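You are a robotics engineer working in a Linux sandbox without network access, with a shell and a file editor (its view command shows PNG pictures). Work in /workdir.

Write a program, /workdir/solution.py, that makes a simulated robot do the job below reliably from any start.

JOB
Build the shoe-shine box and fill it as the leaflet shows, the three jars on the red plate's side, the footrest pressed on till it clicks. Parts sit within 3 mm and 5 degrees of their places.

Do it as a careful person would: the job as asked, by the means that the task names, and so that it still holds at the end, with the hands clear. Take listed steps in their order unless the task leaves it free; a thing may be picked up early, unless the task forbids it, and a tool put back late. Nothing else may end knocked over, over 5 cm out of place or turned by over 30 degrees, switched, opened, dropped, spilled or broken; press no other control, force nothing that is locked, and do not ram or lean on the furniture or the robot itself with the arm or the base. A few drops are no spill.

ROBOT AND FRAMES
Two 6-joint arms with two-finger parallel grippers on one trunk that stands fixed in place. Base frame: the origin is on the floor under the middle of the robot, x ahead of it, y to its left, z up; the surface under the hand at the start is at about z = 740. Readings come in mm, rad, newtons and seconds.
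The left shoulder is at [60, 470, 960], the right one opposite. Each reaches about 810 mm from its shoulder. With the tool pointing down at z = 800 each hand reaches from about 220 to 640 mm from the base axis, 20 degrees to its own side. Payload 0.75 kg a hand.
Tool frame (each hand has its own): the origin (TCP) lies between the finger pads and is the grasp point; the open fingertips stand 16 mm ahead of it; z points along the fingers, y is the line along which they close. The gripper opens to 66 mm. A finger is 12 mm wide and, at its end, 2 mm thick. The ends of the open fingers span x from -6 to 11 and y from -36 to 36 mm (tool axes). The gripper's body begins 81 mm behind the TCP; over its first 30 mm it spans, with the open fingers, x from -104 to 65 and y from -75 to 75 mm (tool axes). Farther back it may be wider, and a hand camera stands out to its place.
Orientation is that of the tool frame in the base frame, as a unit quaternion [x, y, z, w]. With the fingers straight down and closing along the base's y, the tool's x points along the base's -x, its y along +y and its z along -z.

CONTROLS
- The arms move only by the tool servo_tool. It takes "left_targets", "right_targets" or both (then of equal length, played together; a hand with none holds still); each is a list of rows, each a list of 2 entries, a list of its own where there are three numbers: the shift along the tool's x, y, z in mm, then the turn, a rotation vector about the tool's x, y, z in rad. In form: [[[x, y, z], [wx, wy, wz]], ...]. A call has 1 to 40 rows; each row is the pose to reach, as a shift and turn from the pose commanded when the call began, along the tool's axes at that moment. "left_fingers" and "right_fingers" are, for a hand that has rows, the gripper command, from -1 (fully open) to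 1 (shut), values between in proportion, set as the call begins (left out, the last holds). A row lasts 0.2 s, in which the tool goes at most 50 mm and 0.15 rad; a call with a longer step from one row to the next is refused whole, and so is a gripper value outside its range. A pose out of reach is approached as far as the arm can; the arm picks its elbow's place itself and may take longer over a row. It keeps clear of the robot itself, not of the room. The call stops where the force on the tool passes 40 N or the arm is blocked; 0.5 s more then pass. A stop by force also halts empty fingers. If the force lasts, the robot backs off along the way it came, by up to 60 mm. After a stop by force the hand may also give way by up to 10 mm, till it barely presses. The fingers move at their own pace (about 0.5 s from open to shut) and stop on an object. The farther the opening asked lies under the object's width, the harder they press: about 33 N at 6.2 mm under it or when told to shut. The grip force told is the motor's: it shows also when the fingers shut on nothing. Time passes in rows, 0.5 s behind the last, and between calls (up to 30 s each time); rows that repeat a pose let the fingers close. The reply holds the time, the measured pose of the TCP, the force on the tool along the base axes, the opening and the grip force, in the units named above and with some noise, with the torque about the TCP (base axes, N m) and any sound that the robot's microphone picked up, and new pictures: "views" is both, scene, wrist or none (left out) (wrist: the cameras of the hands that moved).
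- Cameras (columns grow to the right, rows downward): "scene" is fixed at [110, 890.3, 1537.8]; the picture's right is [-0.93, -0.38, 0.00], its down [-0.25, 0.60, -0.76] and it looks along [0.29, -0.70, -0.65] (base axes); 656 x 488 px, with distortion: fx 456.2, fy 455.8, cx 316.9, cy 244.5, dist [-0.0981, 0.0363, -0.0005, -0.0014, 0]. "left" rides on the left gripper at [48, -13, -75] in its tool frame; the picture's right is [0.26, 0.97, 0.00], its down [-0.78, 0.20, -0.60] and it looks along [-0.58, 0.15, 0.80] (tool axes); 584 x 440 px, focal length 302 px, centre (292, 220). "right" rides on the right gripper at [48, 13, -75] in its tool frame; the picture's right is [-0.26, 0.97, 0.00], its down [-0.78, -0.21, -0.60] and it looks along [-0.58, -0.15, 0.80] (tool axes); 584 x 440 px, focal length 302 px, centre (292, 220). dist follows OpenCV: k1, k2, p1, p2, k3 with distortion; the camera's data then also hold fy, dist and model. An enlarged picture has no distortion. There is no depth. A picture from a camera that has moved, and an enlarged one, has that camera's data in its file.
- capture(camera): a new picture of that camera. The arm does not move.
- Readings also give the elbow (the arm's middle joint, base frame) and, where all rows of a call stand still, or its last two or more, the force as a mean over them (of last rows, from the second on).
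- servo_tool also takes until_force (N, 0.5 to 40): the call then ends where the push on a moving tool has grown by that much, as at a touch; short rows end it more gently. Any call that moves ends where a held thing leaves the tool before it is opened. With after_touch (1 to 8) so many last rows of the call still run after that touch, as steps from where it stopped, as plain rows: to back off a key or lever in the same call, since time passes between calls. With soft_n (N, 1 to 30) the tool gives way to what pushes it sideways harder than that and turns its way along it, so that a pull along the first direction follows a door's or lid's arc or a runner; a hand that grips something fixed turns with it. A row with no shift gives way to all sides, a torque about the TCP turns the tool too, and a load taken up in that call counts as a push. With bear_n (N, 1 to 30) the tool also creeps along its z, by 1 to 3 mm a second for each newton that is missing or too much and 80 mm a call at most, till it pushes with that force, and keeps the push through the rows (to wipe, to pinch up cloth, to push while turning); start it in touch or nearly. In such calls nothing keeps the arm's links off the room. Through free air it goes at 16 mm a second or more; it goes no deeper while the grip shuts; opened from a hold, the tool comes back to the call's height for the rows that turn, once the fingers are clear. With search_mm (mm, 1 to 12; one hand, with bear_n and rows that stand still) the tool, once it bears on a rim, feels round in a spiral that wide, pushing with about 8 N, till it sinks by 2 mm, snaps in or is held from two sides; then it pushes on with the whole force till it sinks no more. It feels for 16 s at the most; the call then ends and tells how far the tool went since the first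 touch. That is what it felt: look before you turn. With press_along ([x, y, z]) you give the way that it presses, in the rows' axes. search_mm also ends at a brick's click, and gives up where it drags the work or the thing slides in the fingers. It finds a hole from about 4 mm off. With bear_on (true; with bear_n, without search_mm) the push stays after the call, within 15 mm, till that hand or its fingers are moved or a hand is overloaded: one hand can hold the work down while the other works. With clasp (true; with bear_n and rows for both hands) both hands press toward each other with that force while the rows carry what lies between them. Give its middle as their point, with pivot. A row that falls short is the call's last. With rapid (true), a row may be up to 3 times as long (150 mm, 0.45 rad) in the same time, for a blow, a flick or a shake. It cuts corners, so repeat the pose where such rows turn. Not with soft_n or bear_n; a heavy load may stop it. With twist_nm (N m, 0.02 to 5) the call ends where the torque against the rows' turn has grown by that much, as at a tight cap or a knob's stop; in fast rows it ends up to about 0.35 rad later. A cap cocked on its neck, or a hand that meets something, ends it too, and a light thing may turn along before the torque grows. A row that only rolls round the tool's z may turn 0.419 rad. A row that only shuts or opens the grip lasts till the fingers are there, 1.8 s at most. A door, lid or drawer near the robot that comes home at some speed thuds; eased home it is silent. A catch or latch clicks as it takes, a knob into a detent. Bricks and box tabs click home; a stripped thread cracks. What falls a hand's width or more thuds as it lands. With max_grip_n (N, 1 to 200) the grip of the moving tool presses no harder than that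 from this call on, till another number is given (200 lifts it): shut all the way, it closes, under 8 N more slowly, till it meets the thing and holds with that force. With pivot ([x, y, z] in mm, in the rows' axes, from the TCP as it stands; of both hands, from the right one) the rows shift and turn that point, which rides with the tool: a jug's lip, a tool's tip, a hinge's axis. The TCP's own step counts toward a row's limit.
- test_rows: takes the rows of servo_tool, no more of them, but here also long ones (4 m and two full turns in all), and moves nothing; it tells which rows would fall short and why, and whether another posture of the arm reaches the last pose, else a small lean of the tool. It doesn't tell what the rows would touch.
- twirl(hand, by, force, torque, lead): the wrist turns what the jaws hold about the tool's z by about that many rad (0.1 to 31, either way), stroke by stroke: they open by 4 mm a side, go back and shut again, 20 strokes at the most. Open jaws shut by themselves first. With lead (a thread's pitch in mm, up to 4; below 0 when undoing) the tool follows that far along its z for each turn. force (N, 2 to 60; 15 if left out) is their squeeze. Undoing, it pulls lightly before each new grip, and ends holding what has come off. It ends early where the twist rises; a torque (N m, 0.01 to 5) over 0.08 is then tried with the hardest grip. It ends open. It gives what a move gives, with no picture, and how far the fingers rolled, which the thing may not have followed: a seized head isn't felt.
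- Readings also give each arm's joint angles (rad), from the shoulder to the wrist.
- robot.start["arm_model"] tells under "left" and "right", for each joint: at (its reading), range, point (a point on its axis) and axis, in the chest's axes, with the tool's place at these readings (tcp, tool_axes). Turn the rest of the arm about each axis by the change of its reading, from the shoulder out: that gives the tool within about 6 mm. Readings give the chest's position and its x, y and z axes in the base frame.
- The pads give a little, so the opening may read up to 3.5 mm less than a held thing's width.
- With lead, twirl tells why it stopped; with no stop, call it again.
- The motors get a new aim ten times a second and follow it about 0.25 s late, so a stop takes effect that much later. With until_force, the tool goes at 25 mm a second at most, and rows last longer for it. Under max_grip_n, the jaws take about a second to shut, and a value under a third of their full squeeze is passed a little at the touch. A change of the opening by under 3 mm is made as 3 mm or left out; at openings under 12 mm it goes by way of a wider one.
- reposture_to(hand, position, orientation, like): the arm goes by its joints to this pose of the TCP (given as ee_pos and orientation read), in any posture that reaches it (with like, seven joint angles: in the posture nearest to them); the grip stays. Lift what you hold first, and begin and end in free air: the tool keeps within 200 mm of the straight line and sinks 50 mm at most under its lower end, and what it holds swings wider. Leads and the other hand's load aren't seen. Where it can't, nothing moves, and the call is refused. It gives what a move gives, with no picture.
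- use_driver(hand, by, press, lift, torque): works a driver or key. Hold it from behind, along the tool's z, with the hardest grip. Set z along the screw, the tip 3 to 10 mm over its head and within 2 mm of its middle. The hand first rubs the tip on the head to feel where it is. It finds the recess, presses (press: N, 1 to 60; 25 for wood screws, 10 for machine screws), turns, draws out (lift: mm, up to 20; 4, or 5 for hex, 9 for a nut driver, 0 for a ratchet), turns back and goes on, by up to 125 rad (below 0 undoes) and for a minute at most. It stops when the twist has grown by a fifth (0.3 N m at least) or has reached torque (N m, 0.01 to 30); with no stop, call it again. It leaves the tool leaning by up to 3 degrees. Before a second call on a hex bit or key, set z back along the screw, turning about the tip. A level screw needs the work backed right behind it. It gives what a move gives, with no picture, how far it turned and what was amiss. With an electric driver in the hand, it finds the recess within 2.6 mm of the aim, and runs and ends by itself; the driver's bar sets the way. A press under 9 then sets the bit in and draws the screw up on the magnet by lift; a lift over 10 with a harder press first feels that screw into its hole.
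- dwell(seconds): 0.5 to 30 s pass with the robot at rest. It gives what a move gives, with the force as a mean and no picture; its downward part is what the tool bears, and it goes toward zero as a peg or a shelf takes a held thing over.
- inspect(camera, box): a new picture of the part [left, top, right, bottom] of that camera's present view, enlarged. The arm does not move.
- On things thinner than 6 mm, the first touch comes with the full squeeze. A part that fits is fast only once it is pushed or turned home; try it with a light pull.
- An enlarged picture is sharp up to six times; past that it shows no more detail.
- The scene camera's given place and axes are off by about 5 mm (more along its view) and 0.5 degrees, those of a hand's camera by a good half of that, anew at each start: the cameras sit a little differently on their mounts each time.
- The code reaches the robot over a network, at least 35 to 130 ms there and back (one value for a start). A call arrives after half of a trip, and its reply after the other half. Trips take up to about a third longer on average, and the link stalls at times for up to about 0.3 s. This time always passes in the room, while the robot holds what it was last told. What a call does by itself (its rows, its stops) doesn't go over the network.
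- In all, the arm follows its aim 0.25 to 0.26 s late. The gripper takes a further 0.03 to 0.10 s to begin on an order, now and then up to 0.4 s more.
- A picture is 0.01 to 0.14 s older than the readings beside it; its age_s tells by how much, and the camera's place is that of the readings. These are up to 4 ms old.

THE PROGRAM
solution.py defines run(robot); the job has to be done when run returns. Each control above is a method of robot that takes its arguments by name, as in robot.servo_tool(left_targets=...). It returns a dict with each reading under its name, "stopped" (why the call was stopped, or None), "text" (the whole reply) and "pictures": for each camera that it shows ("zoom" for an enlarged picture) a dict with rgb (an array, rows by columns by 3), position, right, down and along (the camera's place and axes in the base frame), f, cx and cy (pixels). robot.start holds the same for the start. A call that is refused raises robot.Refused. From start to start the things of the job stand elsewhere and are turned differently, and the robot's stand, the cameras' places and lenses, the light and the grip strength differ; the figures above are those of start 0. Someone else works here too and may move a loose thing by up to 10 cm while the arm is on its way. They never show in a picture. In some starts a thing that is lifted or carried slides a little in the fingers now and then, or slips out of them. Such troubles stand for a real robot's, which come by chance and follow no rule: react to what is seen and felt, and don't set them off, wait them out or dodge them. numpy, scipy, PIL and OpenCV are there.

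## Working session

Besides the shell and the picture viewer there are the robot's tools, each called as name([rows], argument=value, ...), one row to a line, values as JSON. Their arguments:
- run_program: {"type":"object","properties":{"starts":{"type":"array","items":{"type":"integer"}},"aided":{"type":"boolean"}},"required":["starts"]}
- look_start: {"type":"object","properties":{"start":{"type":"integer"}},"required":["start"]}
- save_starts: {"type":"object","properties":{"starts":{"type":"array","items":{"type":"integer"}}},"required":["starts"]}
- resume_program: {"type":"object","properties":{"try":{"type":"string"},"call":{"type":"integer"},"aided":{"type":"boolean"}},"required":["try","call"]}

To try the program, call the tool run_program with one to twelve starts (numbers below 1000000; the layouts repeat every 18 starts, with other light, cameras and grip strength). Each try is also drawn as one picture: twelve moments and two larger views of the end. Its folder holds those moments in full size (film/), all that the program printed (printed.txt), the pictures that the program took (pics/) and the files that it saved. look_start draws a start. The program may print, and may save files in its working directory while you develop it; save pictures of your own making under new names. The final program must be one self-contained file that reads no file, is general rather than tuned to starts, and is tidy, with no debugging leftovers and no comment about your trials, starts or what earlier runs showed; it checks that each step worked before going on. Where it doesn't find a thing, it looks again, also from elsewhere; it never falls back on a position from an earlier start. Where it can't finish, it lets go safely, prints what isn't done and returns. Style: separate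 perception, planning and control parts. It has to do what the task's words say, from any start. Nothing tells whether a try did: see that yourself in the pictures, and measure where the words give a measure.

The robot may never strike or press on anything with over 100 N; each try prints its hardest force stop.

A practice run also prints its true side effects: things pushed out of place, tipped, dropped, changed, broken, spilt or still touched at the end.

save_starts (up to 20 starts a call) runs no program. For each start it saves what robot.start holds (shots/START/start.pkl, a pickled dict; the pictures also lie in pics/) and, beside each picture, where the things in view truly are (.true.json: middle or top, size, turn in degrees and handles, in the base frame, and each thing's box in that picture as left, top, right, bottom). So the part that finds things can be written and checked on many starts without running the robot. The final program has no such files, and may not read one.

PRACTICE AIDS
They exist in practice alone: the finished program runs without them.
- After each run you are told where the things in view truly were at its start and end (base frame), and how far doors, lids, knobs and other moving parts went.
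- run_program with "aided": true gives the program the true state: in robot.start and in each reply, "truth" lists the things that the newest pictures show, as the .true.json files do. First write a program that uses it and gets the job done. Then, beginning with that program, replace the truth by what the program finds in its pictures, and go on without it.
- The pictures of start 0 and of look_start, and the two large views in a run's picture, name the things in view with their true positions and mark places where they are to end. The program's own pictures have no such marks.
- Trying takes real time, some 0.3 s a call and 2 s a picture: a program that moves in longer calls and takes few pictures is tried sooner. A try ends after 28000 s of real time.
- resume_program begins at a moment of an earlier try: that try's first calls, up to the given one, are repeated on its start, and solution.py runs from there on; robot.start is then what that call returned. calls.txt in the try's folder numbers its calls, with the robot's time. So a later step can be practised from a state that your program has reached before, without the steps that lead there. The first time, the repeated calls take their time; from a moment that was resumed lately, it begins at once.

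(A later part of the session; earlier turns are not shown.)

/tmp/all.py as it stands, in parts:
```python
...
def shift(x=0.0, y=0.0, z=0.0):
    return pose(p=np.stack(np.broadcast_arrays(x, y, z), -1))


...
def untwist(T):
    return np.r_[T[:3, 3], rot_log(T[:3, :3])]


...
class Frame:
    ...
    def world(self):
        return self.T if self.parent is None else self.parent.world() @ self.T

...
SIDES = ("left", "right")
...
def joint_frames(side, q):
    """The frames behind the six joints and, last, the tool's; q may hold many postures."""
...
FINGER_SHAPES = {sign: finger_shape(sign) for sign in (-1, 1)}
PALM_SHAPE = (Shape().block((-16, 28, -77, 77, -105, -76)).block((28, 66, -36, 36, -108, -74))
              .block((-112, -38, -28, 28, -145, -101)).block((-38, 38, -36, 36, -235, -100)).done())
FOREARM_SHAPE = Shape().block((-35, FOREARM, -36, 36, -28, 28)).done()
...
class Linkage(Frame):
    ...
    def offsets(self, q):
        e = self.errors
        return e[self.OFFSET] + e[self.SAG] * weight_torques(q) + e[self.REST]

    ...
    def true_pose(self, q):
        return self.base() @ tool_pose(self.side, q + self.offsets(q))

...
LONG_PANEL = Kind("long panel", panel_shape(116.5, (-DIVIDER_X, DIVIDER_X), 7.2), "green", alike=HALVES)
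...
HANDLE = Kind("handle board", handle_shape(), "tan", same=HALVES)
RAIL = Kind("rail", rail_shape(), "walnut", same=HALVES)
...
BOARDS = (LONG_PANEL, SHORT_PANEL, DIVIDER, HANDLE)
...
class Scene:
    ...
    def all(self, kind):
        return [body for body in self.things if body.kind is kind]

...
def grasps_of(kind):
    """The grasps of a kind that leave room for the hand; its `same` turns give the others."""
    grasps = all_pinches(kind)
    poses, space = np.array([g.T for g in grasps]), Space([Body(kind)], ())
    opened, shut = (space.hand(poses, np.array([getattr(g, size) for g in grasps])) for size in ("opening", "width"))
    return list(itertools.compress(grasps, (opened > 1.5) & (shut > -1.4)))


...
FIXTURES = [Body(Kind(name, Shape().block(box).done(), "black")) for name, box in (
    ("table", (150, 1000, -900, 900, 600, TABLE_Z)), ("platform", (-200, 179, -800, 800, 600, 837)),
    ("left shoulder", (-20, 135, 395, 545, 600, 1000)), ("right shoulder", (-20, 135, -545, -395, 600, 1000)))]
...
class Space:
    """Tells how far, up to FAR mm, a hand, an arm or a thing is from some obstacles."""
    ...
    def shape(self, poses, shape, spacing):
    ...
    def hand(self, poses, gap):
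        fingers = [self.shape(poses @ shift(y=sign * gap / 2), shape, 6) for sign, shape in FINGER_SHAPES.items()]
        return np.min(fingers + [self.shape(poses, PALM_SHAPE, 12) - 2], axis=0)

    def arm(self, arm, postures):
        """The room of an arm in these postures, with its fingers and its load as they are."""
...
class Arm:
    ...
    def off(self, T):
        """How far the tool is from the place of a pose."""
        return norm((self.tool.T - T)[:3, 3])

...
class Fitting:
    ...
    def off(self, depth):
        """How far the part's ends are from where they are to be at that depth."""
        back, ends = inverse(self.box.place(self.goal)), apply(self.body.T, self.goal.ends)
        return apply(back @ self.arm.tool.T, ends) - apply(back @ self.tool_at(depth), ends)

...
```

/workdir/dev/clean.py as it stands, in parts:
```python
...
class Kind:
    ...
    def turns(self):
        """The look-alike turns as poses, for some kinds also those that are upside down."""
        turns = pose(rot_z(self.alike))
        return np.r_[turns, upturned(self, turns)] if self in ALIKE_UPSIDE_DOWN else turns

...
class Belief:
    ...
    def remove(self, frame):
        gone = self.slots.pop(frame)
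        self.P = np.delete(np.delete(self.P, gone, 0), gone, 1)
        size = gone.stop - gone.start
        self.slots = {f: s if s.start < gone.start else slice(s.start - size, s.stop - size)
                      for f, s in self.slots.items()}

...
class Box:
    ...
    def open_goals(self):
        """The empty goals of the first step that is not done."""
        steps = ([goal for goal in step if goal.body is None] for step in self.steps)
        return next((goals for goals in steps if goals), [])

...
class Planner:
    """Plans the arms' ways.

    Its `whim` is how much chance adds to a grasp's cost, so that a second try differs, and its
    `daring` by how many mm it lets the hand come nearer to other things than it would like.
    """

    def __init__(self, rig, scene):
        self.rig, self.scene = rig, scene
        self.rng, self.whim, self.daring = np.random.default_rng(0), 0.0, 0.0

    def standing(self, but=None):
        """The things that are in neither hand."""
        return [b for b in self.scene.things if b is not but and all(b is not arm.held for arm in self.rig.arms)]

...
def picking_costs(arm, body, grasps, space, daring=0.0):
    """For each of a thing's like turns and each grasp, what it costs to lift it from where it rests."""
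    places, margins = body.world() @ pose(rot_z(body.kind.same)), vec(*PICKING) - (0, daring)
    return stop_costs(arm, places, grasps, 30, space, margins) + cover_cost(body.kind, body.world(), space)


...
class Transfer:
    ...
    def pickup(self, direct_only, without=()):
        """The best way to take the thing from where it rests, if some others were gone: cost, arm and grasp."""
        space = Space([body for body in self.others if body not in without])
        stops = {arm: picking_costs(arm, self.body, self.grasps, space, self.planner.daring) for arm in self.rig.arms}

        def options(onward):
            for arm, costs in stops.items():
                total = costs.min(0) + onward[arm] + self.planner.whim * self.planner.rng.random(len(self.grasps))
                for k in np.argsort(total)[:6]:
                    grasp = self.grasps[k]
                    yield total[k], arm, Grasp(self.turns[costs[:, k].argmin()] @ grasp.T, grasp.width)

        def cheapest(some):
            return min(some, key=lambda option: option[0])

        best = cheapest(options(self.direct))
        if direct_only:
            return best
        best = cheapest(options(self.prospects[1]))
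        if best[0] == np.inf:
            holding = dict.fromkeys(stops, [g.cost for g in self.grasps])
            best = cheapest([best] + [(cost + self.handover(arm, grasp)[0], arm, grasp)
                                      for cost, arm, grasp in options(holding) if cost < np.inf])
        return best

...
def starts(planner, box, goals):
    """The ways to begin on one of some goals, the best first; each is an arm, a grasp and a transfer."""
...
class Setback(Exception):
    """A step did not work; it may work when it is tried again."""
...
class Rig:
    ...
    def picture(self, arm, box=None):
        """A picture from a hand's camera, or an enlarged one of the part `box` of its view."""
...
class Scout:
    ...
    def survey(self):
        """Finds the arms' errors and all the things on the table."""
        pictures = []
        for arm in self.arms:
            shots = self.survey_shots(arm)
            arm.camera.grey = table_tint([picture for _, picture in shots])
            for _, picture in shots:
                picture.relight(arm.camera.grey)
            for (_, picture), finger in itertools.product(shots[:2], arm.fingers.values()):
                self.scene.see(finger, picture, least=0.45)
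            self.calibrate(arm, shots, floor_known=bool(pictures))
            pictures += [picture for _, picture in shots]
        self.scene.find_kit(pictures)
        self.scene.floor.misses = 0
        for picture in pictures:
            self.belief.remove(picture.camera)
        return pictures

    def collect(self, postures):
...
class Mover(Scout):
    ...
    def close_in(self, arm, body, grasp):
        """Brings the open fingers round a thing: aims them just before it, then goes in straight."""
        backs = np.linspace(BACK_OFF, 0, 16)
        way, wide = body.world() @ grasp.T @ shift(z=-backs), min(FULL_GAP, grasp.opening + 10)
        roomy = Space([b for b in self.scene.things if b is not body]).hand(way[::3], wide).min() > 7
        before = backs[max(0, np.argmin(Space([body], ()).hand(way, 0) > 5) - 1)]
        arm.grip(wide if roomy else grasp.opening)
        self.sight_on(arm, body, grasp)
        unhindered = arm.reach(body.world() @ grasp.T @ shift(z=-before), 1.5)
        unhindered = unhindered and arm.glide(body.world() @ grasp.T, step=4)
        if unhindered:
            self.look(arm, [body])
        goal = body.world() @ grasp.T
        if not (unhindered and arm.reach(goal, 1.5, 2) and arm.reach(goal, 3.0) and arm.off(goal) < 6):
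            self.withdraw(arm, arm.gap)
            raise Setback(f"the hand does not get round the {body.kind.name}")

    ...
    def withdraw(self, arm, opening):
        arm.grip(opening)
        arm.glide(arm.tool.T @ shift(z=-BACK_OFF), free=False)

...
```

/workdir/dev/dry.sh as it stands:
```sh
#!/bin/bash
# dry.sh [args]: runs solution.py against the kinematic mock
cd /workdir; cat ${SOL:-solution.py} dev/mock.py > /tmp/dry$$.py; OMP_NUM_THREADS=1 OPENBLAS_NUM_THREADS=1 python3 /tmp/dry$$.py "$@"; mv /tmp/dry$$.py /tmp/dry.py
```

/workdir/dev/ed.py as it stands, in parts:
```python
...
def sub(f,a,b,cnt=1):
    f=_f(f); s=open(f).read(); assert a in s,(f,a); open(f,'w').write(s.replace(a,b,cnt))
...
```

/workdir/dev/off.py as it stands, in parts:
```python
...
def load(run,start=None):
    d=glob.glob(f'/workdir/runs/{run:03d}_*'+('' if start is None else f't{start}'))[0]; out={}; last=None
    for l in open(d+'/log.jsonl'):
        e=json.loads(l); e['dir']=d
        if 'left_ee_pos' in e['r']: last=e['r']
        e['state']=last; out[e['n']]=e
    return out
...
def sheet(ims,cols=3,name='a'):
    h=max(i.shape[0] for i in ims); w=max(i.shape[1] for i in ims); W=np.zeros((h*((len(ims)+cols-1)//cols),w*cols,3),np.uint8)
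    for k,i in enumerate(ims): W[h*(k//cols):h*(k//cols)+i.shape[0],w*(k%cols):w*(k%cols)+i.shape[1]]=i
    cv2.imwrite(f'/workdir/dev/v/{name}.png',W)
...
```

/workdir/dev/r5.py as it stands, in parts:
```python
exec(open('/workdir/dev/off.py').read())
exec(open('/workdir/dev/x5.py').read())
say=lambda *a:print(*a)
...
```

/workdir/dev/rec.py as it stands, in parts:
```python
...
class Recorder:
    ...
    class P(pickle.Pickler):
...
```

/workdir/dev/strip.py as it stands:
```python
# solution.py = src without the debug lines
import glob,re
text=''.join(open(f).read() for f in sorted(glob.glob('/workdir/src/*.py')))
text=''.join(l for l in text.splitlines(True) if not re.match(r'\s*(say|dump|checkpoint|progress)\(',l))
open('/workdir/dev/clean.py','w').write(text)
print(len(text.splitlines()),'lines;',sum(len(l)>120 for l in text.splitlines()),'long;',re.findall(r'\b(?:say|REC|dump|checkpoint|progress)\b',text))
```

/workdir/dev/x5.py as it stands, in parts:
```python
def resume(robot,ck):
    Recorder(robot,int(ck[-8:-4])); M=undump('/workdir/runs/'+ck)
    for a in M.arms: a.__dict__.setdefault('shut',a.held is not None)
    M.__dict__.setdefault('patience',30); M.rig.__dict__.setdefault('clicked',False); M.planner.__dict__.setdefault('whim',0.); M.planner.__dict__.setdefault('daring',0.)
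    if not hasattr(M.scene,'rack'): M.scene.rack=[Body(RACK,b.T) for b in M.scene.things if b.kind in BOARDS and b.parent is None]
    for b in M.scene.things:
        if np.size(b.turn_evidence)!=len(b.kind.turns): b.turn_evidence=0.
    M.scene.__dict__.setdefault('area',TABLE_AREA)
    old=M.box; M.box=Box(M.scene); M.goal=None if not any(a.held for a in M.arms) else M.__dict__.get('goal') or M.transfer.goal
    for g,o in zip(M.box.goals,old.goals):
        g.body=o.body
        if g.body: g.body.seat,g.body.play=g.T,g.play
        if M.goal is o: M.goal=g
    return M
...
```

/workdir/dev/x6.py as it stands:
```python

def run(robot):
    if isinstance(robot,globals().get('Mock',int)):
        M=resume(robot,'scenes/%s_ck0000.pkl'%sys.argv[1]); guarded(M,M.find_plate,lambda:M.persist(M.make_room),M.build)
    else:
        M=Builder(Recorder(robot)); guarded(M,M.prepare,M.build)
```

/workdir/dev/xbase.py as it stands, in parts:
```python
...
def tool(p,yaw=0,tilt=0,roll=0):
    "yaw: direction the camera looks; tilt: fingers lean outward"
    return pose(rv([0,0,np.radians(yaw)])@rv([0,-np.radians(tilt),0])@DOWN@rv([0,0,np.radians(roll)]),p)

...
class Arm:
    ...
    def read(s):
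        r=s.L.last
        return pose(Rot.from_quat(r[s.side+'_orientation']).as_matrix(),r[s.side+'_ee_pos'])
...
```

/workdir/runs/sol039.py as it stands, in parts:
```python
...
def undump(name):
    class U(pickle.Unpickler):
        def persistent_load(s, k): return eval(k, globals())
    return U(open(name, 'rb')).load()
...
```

```bash
cd /workdir; cat > dev/w5.py <<'E'
exec(open('/workdir/dev/off.py').read())
# the most bent elbows over all recent runs
import collections
H=collections.Counter(); top=[]
for d in sorted(glob.glob('runs/03[4-9]_start*')):
    if not os.path.exists(d+'/log.jsonl'): continue
    m=[]
    for l in open(d+'/log.jsonl'):
        e=json.loads(l); r=e['r']
        if 'left_ee_pos' not in r: continue
        for s in SIDES:
            q=np.delete(r[s+'_joint angles'],2)
            if q[2]>2.2: m.append((q[2],e['n'],s[0],q.round(2).tolist(),np.round(r[s+'_ee_pos']).tolist(),bool(r.get('stopped'))))
    if m: print(d[5:],len(m),max(m))
E
python3 dev/w5.py | cut -c1-170
```

```text
034_start56 29 (np.float64(2.573), 963, 'r', [0.1, 0.15, 2.57, 1.34, 0.78, 0.56], [299.0, -308.0, 832.0], False)
034_start59 22 (np.float64(2.347), 694, 'l', [0.68, 0.34, 2.35, -0.36, 0.57, -0.82], [294.0, 328.0, 758.0], False)
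034_start60 26 (np.float64(2.461), 959, 'r', [0.3, 0.2, 2.46, 1.01, 0.56, 0.93], [306.0, -298.0, 802.0], False)
034_start61 71 (np.float64(2.532), 313, 'l', [0.36, 0.16, 2.53, -0.07, 0.39, 0.58], [297.0, 388.0, 779.0], False)
035_start62 18 (np.float64(2.482), 955, 'r', [0.26, 0.18, 2.48, 0.55, 0.52, -1.79], [294.0, -354.0, 787.0], False)
035_start63 46 (np.float64(2.567), 404, 'l', [0.39, 0.08, 2.57, -2.02, 0.44, -0.62], [407.0, 410.0, 849.0], False)
035_start64 23 (np.float64(2.491), 287, 'l', [0.29, 0.18, 2.49, -0.12, 0.31, 0.26], [329.0, 397.0, 779.0], False)
035_start69 28 (np.float64(2.457), 219, 'l', [0.68, -0.04, 2.46, -0.85, 0.52, 1.54], [351.0, 332.0, 866.0], False)
035_start71 39 (np.float64(2.482), 298, 'l', [-0.03, 0.04, 2.48, -0.02, 0.46, -0.0], [337.0, 480.0, 815.0], False)
035_start84 30 (np.float64(2.616), 953, 'l', [0.23, -0.0, 2.62, 1.87, 0.63, -2.45], [347.0, 286.0, 879.0], False)
036_start120 24 (np.float64(2.431), 342, 'l', [-0.33, 0.21, 2.43, 0.17, 0.39, -0.34], [335.0, 551.0, 779.0], False)
036_start72 7 (np.float64(2.435), 268, 'l', [-0.18, 0.08, 2.44, 0.06, 0.5, -0.25], [343.0, 515.0, 814.0], False)
036_start73 27 (np.float64(2.522), 825, 'l', [-0.09, 0.2, 2.52, 1.12, 0.56, 0.73], [334.0, 399.0, 795.0], False)
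036_start75 23 (np.float64(2.55), 952, 'r', [-0.13, 0.17, 2.55, 1.16, 0.88, 0.57], [305.0, -361.0, 830.0], False)
036_start76 15 (np.float64(2.616), 994, 'r', [0.07, 0.3, 2.62, 1.41, 0.49, 0.42], [290.0, -361.0, 761.0], False)
036_start77 29 (np.float64(2.353), 624, 'l', [0.68, 0.34, 2.35, -0.36, 0.56, -0.82], [292.0, 329.0, 757.0], False)
036_start81 33 (np.float64(2.546), 975, 'r', [0.12, 0.18, 2.55, 1.39, 0.78, 0.52], [308.0, -300.0, 831.0], False)
036_start82 36 (np.float64(2.489), 314, 'l', [0.29, 0.18, 2.49, -0.11, 0.31, 0.23], [330.0, 396.0, 779.0], False)
036_start83 25 (np.float64(2.342), 746, 'l', [0.77, 0.25, 2.34, 2.45, 0.37, -2.77], [340.0, 136.0, 850.0], False)
036_start85 45 (np.float64(2.464), 340, 'l', [0.13, 0.06, 2.46, -0.12, 0.48, 0.13], [338.0, 446.0, 814.0], False)
036_start86 78 (np.float64(2.402), 249, 'l', [1.09, -0.38, 2.4, 0.33, 0.54, -0.41], [181.0, 165.0, 970.0], False)
036_start88 66 (np.float64(2.606), 577, 'l', [0.3, 0.23, 2.61, -2.67, 0.49, -0.19], [407.0, 408.0, 810.0], False)
038_start118 81 (np.float64(2.578), 948, 'l', [-0.62, 0.27, 2.58, 2.23, 0.57, 0.3], [383.0, 598.0, 804.0], False)
038_start121 41 (np.float64(2.466), 446, 'l', [0.12, 0.06, 2.47, -0.1, 0.48, 0.12], [338.0, 445.0, 815.0], False)
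038_start122 51 (np.float64(2.503), 841, 'r', [-0.71, -0.14, 2.5, 1.08, 1.07, -2.16], [340.0, -508.0, 925.0], False)
038_start123 50 (np.float64(2.52), 296, 'r', [0.52, -0.11, 2.52, 1.43, 0.6, -2.1], [285.0, -210.0, 910.0], False)
038_start124 121 (np.float64(2.566), 437, 'r', [1.65, -0.02, 2.57, -1.51, 0.8, 2.35], [181.0, -167.0, 894.0], False)
038_start125 13 (np.float64(2.478), 433, 'l', [-0.03, 0.19, 2.48, -0.03, 0.32, 0.0], [342.0, 480.0, 780.0], False)
038_start126 27 (np.float64(2.585), 1085, 'r', [-0.01, 0.15, 2.58, 1.28, 0.85, 0.55], [297.0, -330.0, 833.0], False)
038_start127 36 (np.float64(2.328), 1298, 'r', [-0.02, 0.4, 2.33, 1.02, 0.95, 0.5], [323.0, -336.0, 796.0], False)
038_start128 42 (np.float64(2.573), 1041, 'r', [0.09, 0.16, 2.57, 1.34, 0.8, 0.55], [298.0, -308.0, 832.0], False)
038_start129 43 (np.float64(2.548), 928, 'r', [-0.13, 0.19, 2.55, 1.17, 0.87, 0.55], [306.0, -361.0, 826.0], False)
038_start130 30 (np.float64(2.553), 1050, 'r', [0.29, 0.23, 2.55, 0.69, 0.34, 1.15], [287.0, -358.0, 763.0], False)
038_start131 30 (np.float64(2.347), 591, 'l', [0.68, 0.34, 2.35, -0.36, 0.57, -0.82], [293.0, 329.0, 758.0], False)
039_start132 70 (np.float64(2.63), 433, 'l', [0.43, 0.03, 2.63, -2.25, 0.42, -0.53], [393.0, 388.0, 853.0], False)
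039_start133 46 (np.float64(2.527), 302, 'l', [0.36, 0.16, 2.53, -0.08, 0.39, 0.58], [297.0, 388.0, 778.0], False)
039_start134 31 (np.float64(2.506), 541, 'r', [0.52, 0.16, 2.51, 2.22, 0.53, -2.58], [348.0, -213.0, 854.0], False)
039_start136 59 (np.float64(2.527), 1078, 'r', [0.03, 0.16, 2.53, 0.69, 0.44, 1.26], [316.0, -407.0, 785.0], False)
039_start137 30 (np.float64(2.684), 441, 'l', [-0.18, 0.0, 2.68, 2.41, 0.39, 0.34], [388.0, 479.0, 849.0], False)
039_start138 58 (np.float64(2.508), 1032, 'l', [0.42, -0.17, 2.51, 1.18, 1.01, -2.15], [229.0, 224.0, 938.0], False)
039_start140 60 (np.float64(2.32), 453, 'l', [0.14, 0.15, 2.32, 0.03, 0.52, 0.17], [376.0, 422.0, 815.0], False)
039_start142 76 (np.float64(2.606), 578, 'l', [0.3, 0.23, 2.61, -2.67, 0.49, -0.2], [407.0, 409.0, 810.0], False)
039_start143 16 (np.float64(2.48), 389, 'l', [-0.03, 0.04, 2.48, -0.03, 0.46, 0.0], [338.0, 481.0, 815.0], False)
039_start144 39 (np.float64(2.578), 950, 'r', [-0.02, 0.16, 2.58, 1.28, 0.85, 0.55], [299.0, -331.0, 833.0], False)
039_start145 36 (np.float64(2.517), 736, 'l', [-0.09, 0.2, 2.52, 1.1, 0.56, 0.75], [334.0, 399.0, 796.0], False)
039_start146 61 (np.float64(2.574), 1005, 'r', [0.1, 0.15, 2.57, 1.35, 0.79, 0.56], [298.0, -306.0, 833.0], False)
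```

```bash
cd /workdir; ls runs/039_start140/search*; cat > dev/w6.py <<'E'
exec(open('/workdir/dev/off.py').read())
REC=None
M,pics=undump(sorted(glob.glob('runs/039_start140/search5*.pkl'))[0]); L=load(39,140); arm=M.arms[0]
for b in M.scene.things:
    if b.kind in BOARDS or b.kind is RAIL: print(b.kind.name,untwist(b.world()))
for n in (482,485,493,502):
    r=L[n]['r']; q=np.delete(r['left_joint angles'],2); T=arm.tool.true_pose(q[None])
    print(n,T[0,:3].round(2).tolist(),r['left_wrist_torque'])
    fore=joint_frames('left',q[None]+arm.tool.offsets(q[None]))[2]
    for b in M.scene.things+M.scene.rack+FIXTURES:
        s=Space([b],()); h=s.hand(T,23.2)[0]; f=s.shape(fore,FOREARM_SHAPE,24)[0]
        if min(h,f)<20: print('   ',b.kind.name,b.world()[:3,3].round(),'%.1f %.1f'%(h,f))
ims=[cv2.imread('runs/039_start140/p%04d_left.png'%n) for n in (479,481)]
ims=[(255*(i/255.)**.7).astype(np.uint8) for i in ims]
sheet(ims,2)
E
python3 dev/w6.py; grep -n "PALM_SHAPE\|FOREARM_SHAPE\|FINGER_SHAPES" -A4 src/b_*.py | head -50
```

```text
runs/039_start140/search101.pkl
runs/039_start140/search1259.pkl
runs/039_start140/search1342.pkl
runs/039_start140/search522.pkl
long panel [362.14 317.74 739.94   0.     0.01   1.57]
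long panel [436.29  31.99 759.95   0.     0.    -1.42]
short panel [485.38 349.59 745.71   0.01   0.     0.01]
short panel [485.82 309.23 745.73   0.     0.     0.01]
handle board [484.23 469.74 745.66   0.     0.     0.01]
divider [486.67 229.25 745.88   0.     0.     0.01]
divider [486.21 269.37 745.89   0.     0.     0.01]
rail [332.23 -63.8  740.3   -0.     0.     1.56]
rail [306.2  222.84 739.83  -0.01  -0.01   1.58]
482 [[0.0, -1.0, 0.0, 364.92], [-0.87, -0.0, -0.49, 396.19], [0.49, -0.0, -0.87, 805.99]] [0.15, -0.08, 0.04]
    long panel [362. 318. 740.] 5.4 28.0
    handle board [484. 470. 746.] 3.0 28.0
485 [[-0.04, -1.0, 0.03, 368.41], [-0.86, 0.02, -0.51, 381.11], [0.5, -0.05, -0.86, 802.33]] [0.84, -0.89, 0.5]
    long panel [362. 318. 740.] 1.4 28.0
    handle board [484. 470. 746.] -0.2 28.0
493 [[0.0, -1.0, 0.05, 371.91], [-0.87, -0.03, -0.5, 392.65], [0.5, -0.04, -0.87, 803.35]] [0.59, -0.36, 0.11]
    long panel [362. 318. 740.] 2.4 28.0
    handle board [484. 470. 746.] 0.7 28.0
502 [[-0.01, -1.0, 0.04, 371.36], [-0.86, -0.01, -0.51, 388.5], [0.51, -0.04, -0.86, 803.28]] [0.68, -0.85, 0.57]
    long panel [362. 318. 740.] 2.4 28.0
    handle board [484. 470. 746.] -1.0 28.0
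95:FINGER_SHAPES = {sign: finger_shape(sign) for sign in (-1, 1)}
96:PALM_SHAPE = (Shape().block((-16, 28, -77, 77, -105, -76)).block((28, 66, -36, 36, -108, -74))
97-              .block((-112, -38, -28, 28, -145, -101)).block((-38, 38, -36, 36, -235, -100)).done())
98:FOREARM_SHAPE = Shape().block((-35, FOREARM, -36, 36, -28, 28)).done()
99-UPPER_ARM_SHAPE = Shape().block((-30, 30, -45, 45, 0, 330)).block((-30, 90, -45, 45, 270, 330)).done()
100-
101-
102-class Linkage(Frame):
```

View /workdir/dev/v/a.png

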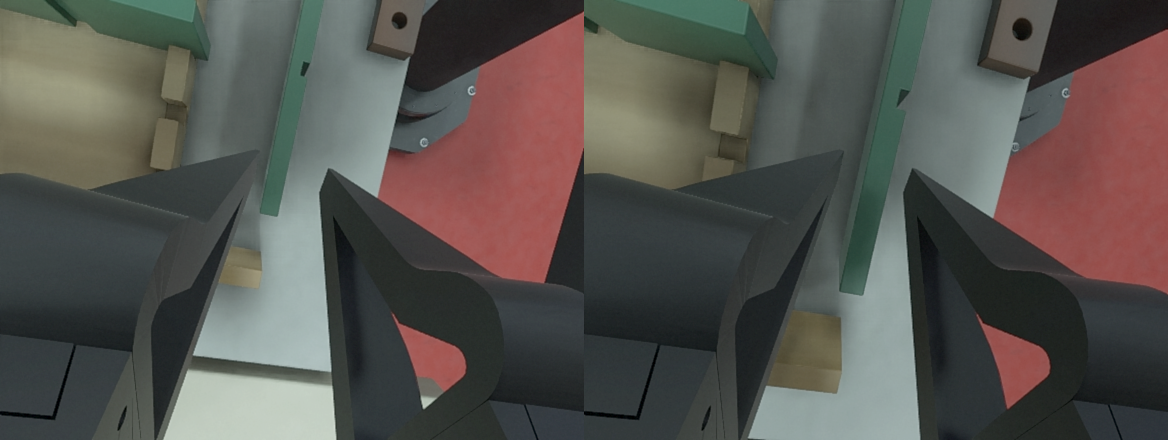

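```bash
cd /workdir; cat > dev/w6.py <<'E'
exec(open('/workdir/dev/off.py').read())
REC=None
M,pics=undump('runs/039_start140/search522.pkl'); arm=M.arms[0]
body=[b for b in M.scene.all(LONG_PANEL) if b.seat is None][0]; h=M.scene.all(HANDLE)[0]
for g in grasps_of(LONG_PANEL):
    u=untwist(g.T)
    if abs(u[0]-58)<1 and abs(u[2]-33)<1 and abs(u[4]+2.62)<.02:
        backs=np.arange(0,50,3.75); way=body.world()@g.T@shift(z=-backs)
        print(backs); print(Space([h],()).hand(way,g.opening))
        print(Space([h],()).shape(way,PALM_SHAPE,3)-2)
        print([ (s,Space([h],()).shape(way@shift(y=s*g.opening/2),FINGER_SHAPES[s],2)) for s in (-1,1)])
E
python3 dev/w6.py; sed -n 78,96p src/b_*.py; grep -n "def skin" -A22 src/a_*.py
```

```text
[ 0.    3.75  7.5  11.25 15.   18.75 22.5  26.25 30.   33.75 37.5  41.25 45.   48.75]
[3.81 3.87 3.84 3.8  3.9  3.87 3.84 3.81 3.82 3.79 3.76 3.9  6.24 7.73]
[3.74 3.73 3.73 3.75 3.75 3.74 3.73 3.73 3.74 3.73 3.73 3.9  6.24 6.22]
[(-1, array([28.  , 28.  , 28.  , 26.28, 24.4 , 22.58, 20.72, 18.86, 17.  , 15.14, 13.29, 11.43,  9.56,  7.71])), (1, array([28., 28., 28., 28., 28., 28., 28., 28., 28., 28., 28., 28., 28., 28.]))]
    return rot_z(heading) @ rot_y(-np.asarray(lean)) @ FINGERS_DOWN


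def finger_shape(sign):
    """One finger, with the inner face of its tip at y = 0."""
    def section(z, x0, x1, y0, y1):
        return np.array([(x0, y0, z), (x1, y0, z), (x1, y1, z), (x0, y1, z)]) * (1, sign, 1)

    tip, middle = section(16, -1.54, 8.25, 0, 2.16), section(-25, -15.57, 16.89, 3.72, 18.86)
    root = section(-60, -28, 28, 6.9, 30)
    shape = Shape().line(tip[0], tip[1])
    for k in (0, 2):
        shape.line(tip[k], middle[k] + 0.3 * (middle[k] - tip[k]), middle[k] - middle.mean(0))
    shape.solid(np.r_[tip, middle]).solid(np.r_[middle, root])
    return shape.solid(np.r_[root, section(-80, -18, 23, 6.9, 30)]).done()


FINGER_SHAPES = {sign: finger_shape(sign) for sign in (-1, 1)}
PALM_SHAPE = (Shape().block((-16, 28, -77, 77, -105, -76)).block((28, 66, -36, 36, -108, -74))
275:    def skin(self, spacing):
276-        """Points all over the surface, about `spacing` apart."""
277-        points = [np.vstack(self.corners)]
278-        for corners in self.corners:
279-            for a, b, c in corners[ConvexHull(corners).simplices]:
280-                n = int(2 * max(norm(a - b), norm(b - c), norm(a - c)) / spacing) + 1
281-                i, j = np.triu_indices(n + 1)
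282-                points.append(a + np.outer(i / n, b - a) + np.outer(1 - j / n, c - a))
283-        points = np.vstack(points)
284-        points = points[self.distance(points) > -0.01]
285-        return points[np.unique((points / spacing).round(), axis=0, return_index=True)[1]]
286-
287-    @functools.cached_property
288-    def spots(self):
289-        """Some points spread evenly through the volume."""
290-        points = np.random.default_rng(0).uniform(self.low, self.high, (3000, 3))
291-        return points[self.distance(points) < 0][:120]
292-
293-    def contour(self, eye):
294-        """Edge points, tangents, outward directions, edge numbers and which are rounded, as seen from `eye`."""
295-        parts = [(self.points, self.tangents, self.outward, self.edge, self.rounded)]
296-        if self.profile is not None:
297-            for n, (z, r, a, along, outward) in enumerate(self._silhouette(eye)):
```

```bash
cd /workdir; cp -r src /tmp/src_039; cp dev/clean.py runs/clean039.py; cat > /tmp/ed1.py <<'E'
exec(open('/workdir/dev/ed.py').read())
sub('h_','''    `daring` by how many mm it lets the hand come nearer to other things than it would like.
''','''    `daring` by how many mm it lets the hand come nearer to other things than it would like.
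    `blocked` lists the tool's poses that a hand was stopped from reaching.
''')
sub('h_','''        self.rng, self.whim, self.daring = np.random.default_rng(0), 0.0, 0.0
''','''        self.rng, self.whim, self.daring, self.blocked = np.random.default_rng(0), 0.0, 0.0, []

    def reluctance(self, poses):
        """What it costs to try again for some of the tool's poses, if a hand was stopped from about these."""
        return sum(10.0 * (np.abs(poses - T) < (0.1, 0.1, 0.1, 10)).all((-2, -1)) for T in self.blocked)
''')
sub('i_','''        stops = {arm: picking_costs(arm, self.body, self.grasps, space, self.planner.daring) for arm in self.rig.arms}
''','''        reluctance = self.planner.reluctance(self.body.world() @ self.turns[:, None] @ [g.T for g in self.grasps])
        stops = {arm: picking_costs(arm, self.body, self.grasps, space, self.planner.daring) + reluctance
                 for arm in self.rig.arms}
''')
sub('k_','''            self.withdraw(arm, arm.gap)
            raise Setback(f"the hand does not get round''','''            self.planner.blocked += [goal] * (not unhindered)
            self.withdraw(arm, arm.gap)
            raise Setback(f"the hand does not get round''')
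sub('k_','''            self.belief.remove(picture.camera)
        return pictures
''','''            self.belief.remove(picture.camera)
''')
sub('dev/x5.py','''    old=M.box;''','''    M.planner.__dict__.setdefault('blocked',[])
    old=M.box;''')
E
python3 /tmp/ed1.py; grep -n "survey()" src/*.py; cat > dev/w7.py <<'E'
exec(open('/workdir/dev/off.py').read())
REC=None
M,pics=undump('runs/039_start140/search522.pkl'); P=M.planner; P.blocked=[]; P.whim=0; P.daring=0
for k in range(3):
    arm,g,t=next(starts(P,M.box,M.box.open_goals())); print(arm.side,untwist(g.T),t.pickup(False)[0]); P.blocked.append(t.body.world()@g.T@shift(1,2,1))
E
python3 dev/w7.py; dev/build.sh dev/rec.py dev/x5.py dev/x6.py; (dev/dry.sh 2 > /tmp/out_2 2>&1 &); python3 dev/strip.py; python3 -m pyflakes dev/clean.py 2>&1 | head; cat src/a_*.py src/b_*.py
```

```text
src/m_job.py:139:        self.survey()
left [58.    0.   33.   -0.   -2.62 -0.  ] 3.5137813891587535
left [75.    0.   33.   -0.   -2.88 -0.  ] 5.268519367140914
left [75.    0.   33.   -3.11 -0.    0.41] 5.89780990386614
3315 lines; 0 long; []
python3.13: No module named pyflakes
import contextlib
import functools
import itertools

import cv2
import numpy as np
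from scipy.sparse.csgraph import dijkstra
from scipy.spatial import ConvexHull, KDTree
from scipy.spatial.transform import Rotation

# ======================================================================================
# Geometry
# ======================================================================================

RAD = np.pi / 180
UP = np.array([0.0, 0.0, 1.0])


def vec(*values):
    return np.array(values, float)


def norm(v, axis=None):
    return np.linalg.norm(v, axis=axis)


def unit(v):
    v = np.asarray(v, float)
    return v / (np.linalg.norm(v, axis=-1, keepdims=True) + 1e-12)


def wrap(angle, period=2 * np.pi):
    return (angle + period / 2) % period - period / 2


def rotation(axis, angle):
    """Rotation matrices about the axis 0, 1 or 2, for one angle or an array of them."""
    i, j = (axis + 1) % 3, (axis + 2) % 3
    R = np.zeros(np.shape(angle) + (3, 3))
    R[..., axis, axis] = 1
    R[..., i, i] = R[..., j, j] = np.cos(angle)
    R[..., j, i] = np.sin(angle)
    R[..., i, j] = -R[..., j, i]
    return R


rot_x, rot_y, rot_z = (functools.partial(rotation, axis) for axis in range(3))


def rot_exp(w):
    return cv2.Rodrigues(np.array(w, float))[0]


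def rot_log(R):
    return Rotation.from_matrix(R).as_rotvec()


def pose(R=np.eye(3), p=(0, 0, 0)):
    T = np.zeros(np.broadcast_shapes(np.shape(R)[:-2], np.shape(p)[:-1]) + (4, 4))
    T[..., :3, :3] = R
    T[..., :3, 3] = p
    T[..., 3, 3] = 1
    return T


def shift(x=0.0, y=0.0, z=0.0):
    return pose(p=np.stack(np.broadcast_arrays(x, y, z), -1))


def upright(x, y, z, yaw=0.0):
    return shift(x, y, z) @ pose(rot_z(yaw))


def inverse(T):
    R = np.swapaxes(T[..., :3, :3], -1, -2)
    return pose(R, -(R @ T[..., :3, 3:])[..., 0])


def apply(T, points):
    origin = T[:3, 3] if T.ndim == 2 else T[..., None, :3, 3]
    return np.asarray(points, float) @ np.swapaxes(T[..., :3, :3], -1, -2) + origin


def adjoint(T):
    """Turns a small motion (shift, turn) in the axes of T into the same motion in its parent's."""
    A = np.zeros((6, 6))
    A[:3, :3] = A[3:, 3:] = T[:3, :3]
    A[:3, 3:] = np.cross(T[:3, 3], T[:3, :3].T).T
    return A


def twist(d):
    """The pose that a shift d[:3] and a rotation vector d[3:] describe."""
    return pose(rot_exp(d[3:]), d[:3])


def untwist(T):
    return np.r_[T[:3, 3], rot_log(T[:3, :3])]


def yaw_of(T):
    return float(np.arctan2(T[1, 0] - T[0, 1], T[0, 0] + T[1, 1]))


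def tilt_of(T):
    return float(np.arccos(np.clip(T[2, 2], -1, 1)))


def spread(x, y, z, rx, ry, rz):
    """Standard deviations of a pose, given in mm and degrees."""
    return vec(x, y, z, rx * RAD, ry * RAD, rz * RAD)


def leeway(*deviations, at=np.eye(4)):
    """The covariance of a pose that may be off by so many mm and degrees at the pose `at` in it."""
    root = adjoint(at) * spread(*deviations)
    return root @ root.T


def level_doubt(T, across, up, tilt, yaw):
    """The covariance, in its own axes, of a thing that may be off so much in the room's axes."""
    root = np.kron(np.eye(2), T[:3, :3].T) * spread(across, across, up, tilt, tilt, yaw)
    return root @ root.T


class Frame:
    """A pose that rides on a parent frame, or stands in the base frame."""

    def __init__(self, T=None, parent=None):
        self.T = np.eye(4) if T is None else T.copy()
        self.parent = parent

    def world(self):
        return self.T if self.parent is None else self.parent.world() @ self.T

    def chain(self):
        return [self] + ([] if self.parent is None else self.parent.chain())

    def put(self, T):
        T = T if self.parent is None else inverse(self.parent.world()) @ T
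        self.T = twist(untwist(T))

    def attach(self, parent):
        T = self.world()
        self.parent = parent
        self.put(T)

    def motions(self):
        """How the frame moves in the base frame with each of its unknown errors."""
        return adjoint(self.world())

    def correct(self, errors):
        self.T = self.T @ twist(errors)


class Shape:
    """The edges of a thing, as points with tangents, and its volume, as convex solids."""

    def __init__(self):
        self.points = np.zeros((0, 3))
        self.tangents = np.zeros((0, 3))
        self.outward = np.zeros((0, 3))
        self.edge = np.zeros(0, int)
        self.rounded = np.zeros(0, bool)
        self.profile = None
        self.solids = []
        self.corners = []

    def _add_edge(self, points, tangents, outward):
        number = self.edge[-1] + 1 if len(self.edge) else 0
        self.points = np.vstack([self.points, points])
        self.tangents = np.vstack([self.tangents, np.broadcast_to(tangents, points.shape)])
        self.outward = np.vstack([self.outward, np.broadcast_to(outward, points.shape)])
        self.edge = np.r_[self.edge, np.full(len(points), number)]
        self.rounded = np.r_[self.rounded, np.zeros(len(points), bool)]

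    def round_off(self):
        """Marks the edges so far as rounded: they show only where they form the silhouette."""
        self.rounded[:] = True
        return self

    def line(self, a, b, outward=(0, 0, 1)):
        a, b = vec(*a), vec(*b)
        length = norm(b - a)
        margin = min(1.0, 0.3 * length)
        along = np.linspace(margin, length - margin, max(2, int(length)))
        self._add_edge(a + along[:, None] * unit(b - a), unit(b - a), unit(outward))
        return self

    def ring(self, z, radius, x=0.0, y=0.0, facing=1.0):
        """A level circle; a radius below zero makes it the rim of a hole."""
        a = np.linspace(0, 2 * np.pi, max(24, int(6 * abs(radius))), endpoint=False)
        radial = np.c_[np.cos(a), np.sin(a), 0 * a]
        self._add_edge(vec(x, y, z) + radius * radial, np.cross(UP, radial), unit(radial + facing * UP))
        return self

    def outline(self, corners, z, facing=1.0):
        """Edges along a level polygon, whose corners run anticlockwise round the material."""
        for a, b in zip(corners, np.roll(corners, -1, axis=0)):
            self.line((*a, z), (*b, z), unit((b[1] - a[1], a[0] - b[0], 0)) + facing * UP)
        return self

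    def solid(self, corners):
        corners = np.array(corners, float)
        planes = ConvexHull(corners).equations
        _, first = np.unique(planes.round(5), axis=0, return_index=True)
        self.solids.append(planes[first])
        self.corners.append(corners)
        return self

    def block(self, box):
        return self.solid(list(itertools.product(box[0:2], box[2:4], box[4:6])))

    def lathe(self, profile):
        """A body that is round about z, from (z, radius) pairs that run from its foot to its top."""
        a = np.linspace(0, 2 * np.pi, 16, endpoint=False)
        for (z0, r0), (z1, r1) in zip(profile[:-1], profile[1:]):
            if z1 > z0:
                self.solid([(r * np.cos(t), r * np.sin(t), z) for z, r in ((z0, r0), (z1, r1)) for t in a])
        self.profile = np.array([(profile[0][0], 0), *profile, (profile[-1][0], 0)], float)
        return self

    def carved(self, add, cut=()):
        """A body of the boxes `add` less the boxes `cut`, each (x0, x1, y0, y1, z0, z1)."""
        boxes = np.array(list(add) + list(cut), float)
        grid = [np.unique(boxes[:, 2 * k:2 * k + 2]) for k in range(3)]
        full = np.zeros([len(g) - 1 for g in grid], bool)
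        for n, box in enumerate(boxes):
            full[tuple(slice(*np.searchsorted(grid[k], box[2 * k:2 * k + 2])) for k in range(3))] = n < len(add)
        self._carved_edges(grid, np.pad(full, 1))
        self._carved_solids(grid, full)
        return self

    def _carved_edges(self, grid, full):
        signs = np.array([[-1, -1], [-1, 1], [1, -1], [1, 1]])
        for k in range(3):
            u, v = [axis for axis in range(3) if axis != k]
            cells = full.transpose(u, v, k)
            for i, j in itertools.product(range(len(grid[u])), range(len(grid[v]))):
                around = [tuple(c) for c in cells[i:i + 2, j:j + 2, 1:-1].reshape(4, -1).T]
                start = 0
                for filled, run in itertools.groupby(around):
                    end = start + len(list(run))
                    if sum(filled) == 1:
                        a, b, outward = np.zeros((3, 3))
                        a[[u, v, k]] = grid[u][i], grid[v][j], grid[k][start]
                        b[[u, v, k]] = grid[u][i], grid[v][j], grid[k][end]
                        outward[[u, v]] = -signs[filled.index(True)]
                        self.line(a, b, outward)
                    start = end

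    def _carved_solids(self, grid, full):
        todo = full.copy()
        while todo.any():
            low = np.argwhere(todo)[0]
            span = np.array([low, low + 1])
            for k, (end, step) in itertools.product(range(3), ((1, 1), (0, -1))):
                while 0 <= span[end, k] + step <= full.shape[k]:
                    span[end, k] += step
                    if not full[tuple(map(slice, *span))].all():
                        span[end, k] -= step
                        break
            todo[tuple(map(slice, *span))] = False
            self.block([grid[k][span[end, k]] for k in range(3) for end in (0, 1)])

    def done(self):
        corners = np.vstack(self.corners)
        self.low, self.high = corners.min(0), corners.max(0)
        self.middle = (self.low + self.high) / 2
        self.radius = norm(self.high - self.low) / 2
        self.planes = np.vstack(self.solids)
        self.first_plane = np.cumsum([0] + [len(s) for s in self.solids[:-1]])
        return self

    def skin(self, spacing):
        """Points all over the surface, about `spacing` apart."""
        points = [np.vstack(self.corners)]
        for corners in self.corners:
            for a, b, c in corners[ConvexHull(corners).simplices]:
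                n = int(2 * max(norm(a - b), norm(b - c), norm(a - c)) / spacing) + 1
                i, j = np.triu_indices(n + 1)
                points.append(a + np.outer(i / n, b - a) + np.outer(1 - j / n, c - a))
        points = np.vstack(points)
        points = points[self.distance(points) > -0.01]
        return points[np.unique((points / spacing).round(), axis=0, return_index=True)[1]]

    def spots(self):
        """Some points spread evenly through the volume."""
        points = np.random.default_rng(0).uniform(self.low, self.high, (3000, 3))
        return points[self.distance(points) < 0][:120]

    def contour(self, eye):
        """Edge points, tangents, outward directions, edge numbers and which are rounded, as seen from `eye`."""
        parts = [(self.points, self.tangents, self.outward, self.edge, self.rounded)]
        if self.profile is not None:
            for n, (z, r, a, along, outward) in enumerate(self._silhouette(eye)):
                radial = np.c_[np.cos(a), np.sin(a), 0 * a]
                axes = np.stack([np.broadcast_to(UP, radial.shape), radial, np.cross(UP, radial)], 2)
                points = np.outer(z, UP) + r[:, None] * radial
                parts.append((points, axes @ along, axes @ outward, np.full(len(z), 1000 + n), np.ones(len(z), bool)))
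        return [np.concatenate(column) for column in zip(*parts)]

    def _silhouette(self, eye):
        """Runs of the round body's outline: heights, radii and angles, then the tangent and the
        outward direction, each as (up, out, round)."""
        away, bearing = np.hypot(eye[0], eye[1]) + 1e-6, np.arctan2(eye[1], eye[0])
        steps = np.diff(self.profile, axis=0)
        normals = unit(steps[:, ::-1] * (-1, 1))
        level = (normals * self.profile[:-1]).sum(1) - normals[:, 0] * eye[2]
        limits = np.arccos(np.clip(level / (normals[:, 1] * away + 1e-9), -1, 1))
        for k, side in itertools.product(range(len(steps)), (-1, 1)):
            if 0 < limits[k] < np.pi and norm(steps[k]) > 3:
                along = unit(steps[k])
                z, r = (self.profile[k] + np.outer(np.arange(0.7, norm(steps[k]) - 0.5), along)).T
                yield z, r, np.full(len(z), bearing + side * limits[k]), np.r_[along, 0], np.r_[normals[k], 0]
            if k and steps[k - 1] @ normals[k] > 0:
                z, r = self.profile[k]
                low, high = sorted(limits[k - 1:k + 1])
                a = bearing + side * np.arange(low + 0.5 / r, high, 1 / r)
                yield np.full(len(a), z), np.full(len(a), r), a, UP, np.r_[unit(normals[k - 1] + normals[k]), 0]

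    def _spans(self, points, eye):
        """Where, as shares of the way from each point to `eye`, that way enters and leaves each solid."""
        a = points @ self.planes[:, :3].T + self.planes[:, 3]
        b = eye @ self.planes[:, :3].T + self.planes[:, 3]
        slope = np.where(np.abs(a - b) < 1e-9, 1e-9, a - b)
        t = a / slope
        enter = np.maximum.reduceat(np.where(slope > 0, t, 0), self.first_plane, axis=1).clip(0, None)
        leave = np.minimum.reduceat(np.where(slope < 0, t, 1), self.first_plane, axis=1).clip(None, 1)
        return enter, leave

    def crossing(self, points, eye):
        """How many mm of the way from each point to `eye` (one, or one for each) lie inside the shape."""
        enter, leave = self._spans(points, eye)
        return (leave - enter).clip(0, None).max(1) * norm(points - eye, 1)

    def free_share(self, points, eye):
        """What share of the way from `eye` to each point lies before the shape."""
        enter, leave = self._spans(points, eye)
        return 1 - np.where(leave > enter, leave, 0).max(1)

    def distance(self, points):
        """A lower bound of each point's distance from the shape, below zero inside it."""
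        a = points @ self.planes[:, :3].T + self.planes[:, 3]
        return np.maximum.reduceat(a, self.first_plane, axis=1).min(1)


# ======================================================================================
# The robot's build
# ======================================================================================

SIDES = ("left", "right")
SHOULDER = {"left": vec(60, 470, 960), "right": vec(60, -470, 960)}
HANDED = {"left": -1.0, "right": 1.0}
ELBOW_OFFSET, FOREARM, HAND_LENGTH = vec(60, 0, 300), 300.0, 199.8
JOINT_AXES = (2, 1, 1, 0, 1, 0)
JOINT_LOW = vec(-0.9, -1.7, 0.26, -2.9, 0.2, -2.95)
JOINT_HIGH = vec(2.2, 1.208, 2.7, 2.9, 2.1, 2.95)
FLANGE = pose(rot_y(np.pi / 2), (HAND_LENGTH, 0, 0))
FINGERS_DOWN = np.diag([-1.0, 1.0, -1.0])
FINGER_TIP = vec(3.3, 0, 16)
FULL_GAP = 66.0
CAMERA_MOUNT = {"left": pose(rot_exp(vec(-31.2, -24.0, 72.42) * RAD), (48.3, -13, -74.8)),
                "right": pose(rot_exp(vec(-25.7, -33.42, 100.8) * RAD), (48.3, 13, -74.8))}
FOCAL, PICTURE_SIZE = 302.1, vec(584, 440)


def joint_frames(side, q):
    """The frames behind the six joints and, last, the tool's; q may hold many postures."""
    q = np.asarray(q, float)
    places = (SHOULDER[side], (0, 0, 0), ELBOW_OFFSET, (FOREARM, 0, 0), (0, 0, 0), (0, 0, 0))
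    frames = [np.eye(4)]
    for k, (axis, place) in enumerate(zip(JOINT_AXES, places)):
        angle = q[..., k] * (1 if axis == 1 else HANDED[side]) - (k == 2) * np.pi / 2
        frames.append(frames[-1] @ pose(rotation(axis, angle), place))
    return frames[1:] + [frames[-1] @ FLANGE]


def tool_pose(side, q):
    return joint_frames(side, q)[-1]


def joint_motions(side, q):
    """The tool's motion (shift at the base's origin, turn) for each joint, as columns."""
    return np.array([adjoint(T)[:, 3 + axis] * (1 if axis == 1 else HANDED[side])
                     for T, axis in zip(joint_frames(side, q), JOINT_AXES)]).T


def joints_for(side, T):
    """The elbow-up postures for the tool poses T; out of reach, the elbow is straight."""
    upper = norm(ELBOW_OFFSET)
    bend = np.arctan2(ELBOW_OFFSET[0], ELBOW_OFFSET[2])
    wrist = T[..., :3, 3] - HAND_LENGTH * T[..., :3, 2] - SHOULDER[side]
    d = norm(wrist, -1)
    waist = np.arctan2(wrist[..., 1], wrist[..., 0])
    shoulder = (np.arccos(wrist[..., 2] / d) - bend
                - np.arccos(np.clip((upper ** 2 + d ** 2 - FOREARM ** 2) / (2 * upper * d), -1, 1)))
    elbow = np.pi + bend - np.arccos(np.clip((upper ** 2 + FOREARM ** 2 - d ** 2) / (2 * upper * FOREARM), -1, 1))
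    M = rot_y(np.pi / 2 - shoulder - elbow) @ rot_z(-waist) @ T[..., :3, :3] @ FLANGE[:3, :3].T
    g = HANDED[side]
    return np.stack([g * waist, shoulder, elbow, g * np.arctan2(M[..., 1, 0], -M[..., 2, 0]),
                     np.arccos(np.clip(M[..., 0, 0], -1, 1)), g * np.arctan2(M[..., 0, 1], M[..., 0, 2])], -1)


def joint_room(q):
    """About how far, in rad, a posture is from the ends of the joints' useful ranges."""
    return np.minimum((q - JOINT_LOW) / (1, 1, 1.8, 1, 1, 1), (JOINT_HIGH - q) / (1, 1.27, 1, 1, 1, 1)).min(-1)


def weight_torques(q):
    """What the arm's own weight puts on each joint, in N m."""
    _, shoulder, elbow, roll, pitch, _ = np.moveaxis(q, -1, 0)
    sin, cos = np.sin(shoulder + elbow), np.cos(shoulder + elbow)
    hand = 90 * (sin * np.cos(pitch) + cos * np.cos(roll) * np.sin(pitch))
    forearm = hand + 1.5 * FOREARM * sin
    upper = forearm + 2.5 * (ELBOW_OFFSET[0] * np.cos(shoulder) + ELBOW_OFFSET[2] * np.sin(shoulder))
    wrist = 90 * (sin * np.cos(roll) * np.cos(pitch) + cos * np.sin(pitch))
    return 0.008 * np.stack([0 * hand, upper, forearm, -90 * sin * np.sin(roll) * np.sin(pitch), wrist, 0 * hand], -1)


def tool_turn(heading, lean):
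    """The tool's axes with the fingers down and leaning forward, toward the compass `heading`."""
    return rot_z(heading) @ rot_y(-np.asarray(lean)) @ FINGERS_DOWN


def finger_shape(sign):
    """One finger, with the inner face of its tip at y = 0."""
    def section(z, x0, x1, y0, y1):
        return np.array([(x0, y0, z), (x1, y0, z), (x1, y1, z), (x0, y1, z)]) * (1, sign, 1)

    tip, middle = section(16, -1.54, 8.25, 0, 2.16), section(-25, -15.57, 16.89, 3.72, 18.86)
    root = section(-60, -28, 28, 6.9, 30)
    shape = Shape().line(tip[0], tip[1])
    for k in (0, 2):
        shape.line(tip[k], middle[k] + 0.3 * (middle[k] - tip[k]), middle[k] - middle.mean(0))
    shape.solid(np.r_[tip, middle]).solid(np.r_[middle, root])
    return shape.solid(np.r_[root, section(-80, -18, 23, 6.9, 30)]).done()


FINGER_SHAPES = {sign: finger_shape(sign) for sign in (-1, 1)}
PALM_SHAPE = (Shape().block((-16, 28, -77, 77, -105, -76)).block((28, 66, -36, 36, -108, -74))
              .block((-112, -38, -28, 28, -145, -101)).block((-38, 38, -36, 36, -235, -100)).done())
FOREARM_SHAPE = Shape().block((-35, FOREARM, -36, 36, -28, 28)).done()
UPPER_ARM_SHAPE = Shape().block((-30, 30, -45, 45, 0, 330)).block((-30, 90, -45, 45, 270, 330)).done()


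class Linkage(Frame):
    """Where a tool truly is: its reading, corrected for the errors of the arm's build.

    The errors are the joints' offsets, their sag under the arm's weight, a rest that changes
    as the arm moves, and the shoulder's own place.
    """

    OFFSET, SAG, REST, BASE = slice(0, 6), slice(6, 12), slice(12, 18), slice(18, 24)
    REST_SPREAD = vec(0.04, 0.04, 0.05, 0.07, 0.07, 0.07) * RAD
    SPREAD = np.r_[np.full(6, 1.5 * RAD), vec(0, 0.001, 0.002, 0.004, 0.004, 0), REST_SPREAD,
                   spread(3, 3, 3, 0.2, 0.2, 0.01)]

    def __init__(self, side):
        super().__init__()
        self.side = side
        self.errors = np.zeros(len(self.SPREAD))
        self.q = np.zeros(6)

    def offsets(self, q):
        e = self.errors
        return e[self.OFFSET] + e[self.SAG] * weight_torques(q) + e[self.REST]

    def base(self):
        return pose(p=SHOULDER[self.side]) @ twist(self.errors[self.BASE]) @ pose(p=-SHOULDER[self.side])

    def true_pose(self, q):
        return self.base() @ tool_pose(self.side, q + self.offsets(q))

    def readings_for(self, T):
        """The joint readings at which the tool truly has the pose T."""
        q = joints_for(self.side, inverse(self.base()) @ T)
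        return q - self.offsets(q - self.errors[self.OFFSET])

    def note(self, q, belief):
        """Takes new joint readings; the rest of the error fades with the way gone."""
        kept, fresh = np.ones(len(self.errors)), np.zeros(len(self.errors))
        kept[self.REST] = np.exp(-norm(q - self.q))
        fresh[self.REST] = self.REST_SPREAD * np.sqrt(1 - kept[self.REST] ** 2)
        belief.fade(self, kept, fresh)
        self.q = q
        self.correct(self.errors * (kept - 1))

    def motions(self):
        joints = adjoint(self.base()) @ joint_motions(self.side, self.q + self.offsets(self.q))
        return np.c_[joints, joints * weight_torques(self.q), joints,
                     adjoint(pose(p=SHOULDER[self.side]))]

    def correct(self, errors):
        self.errors = self.errors + errors
        self.T = self.true_pose(self.q)
```

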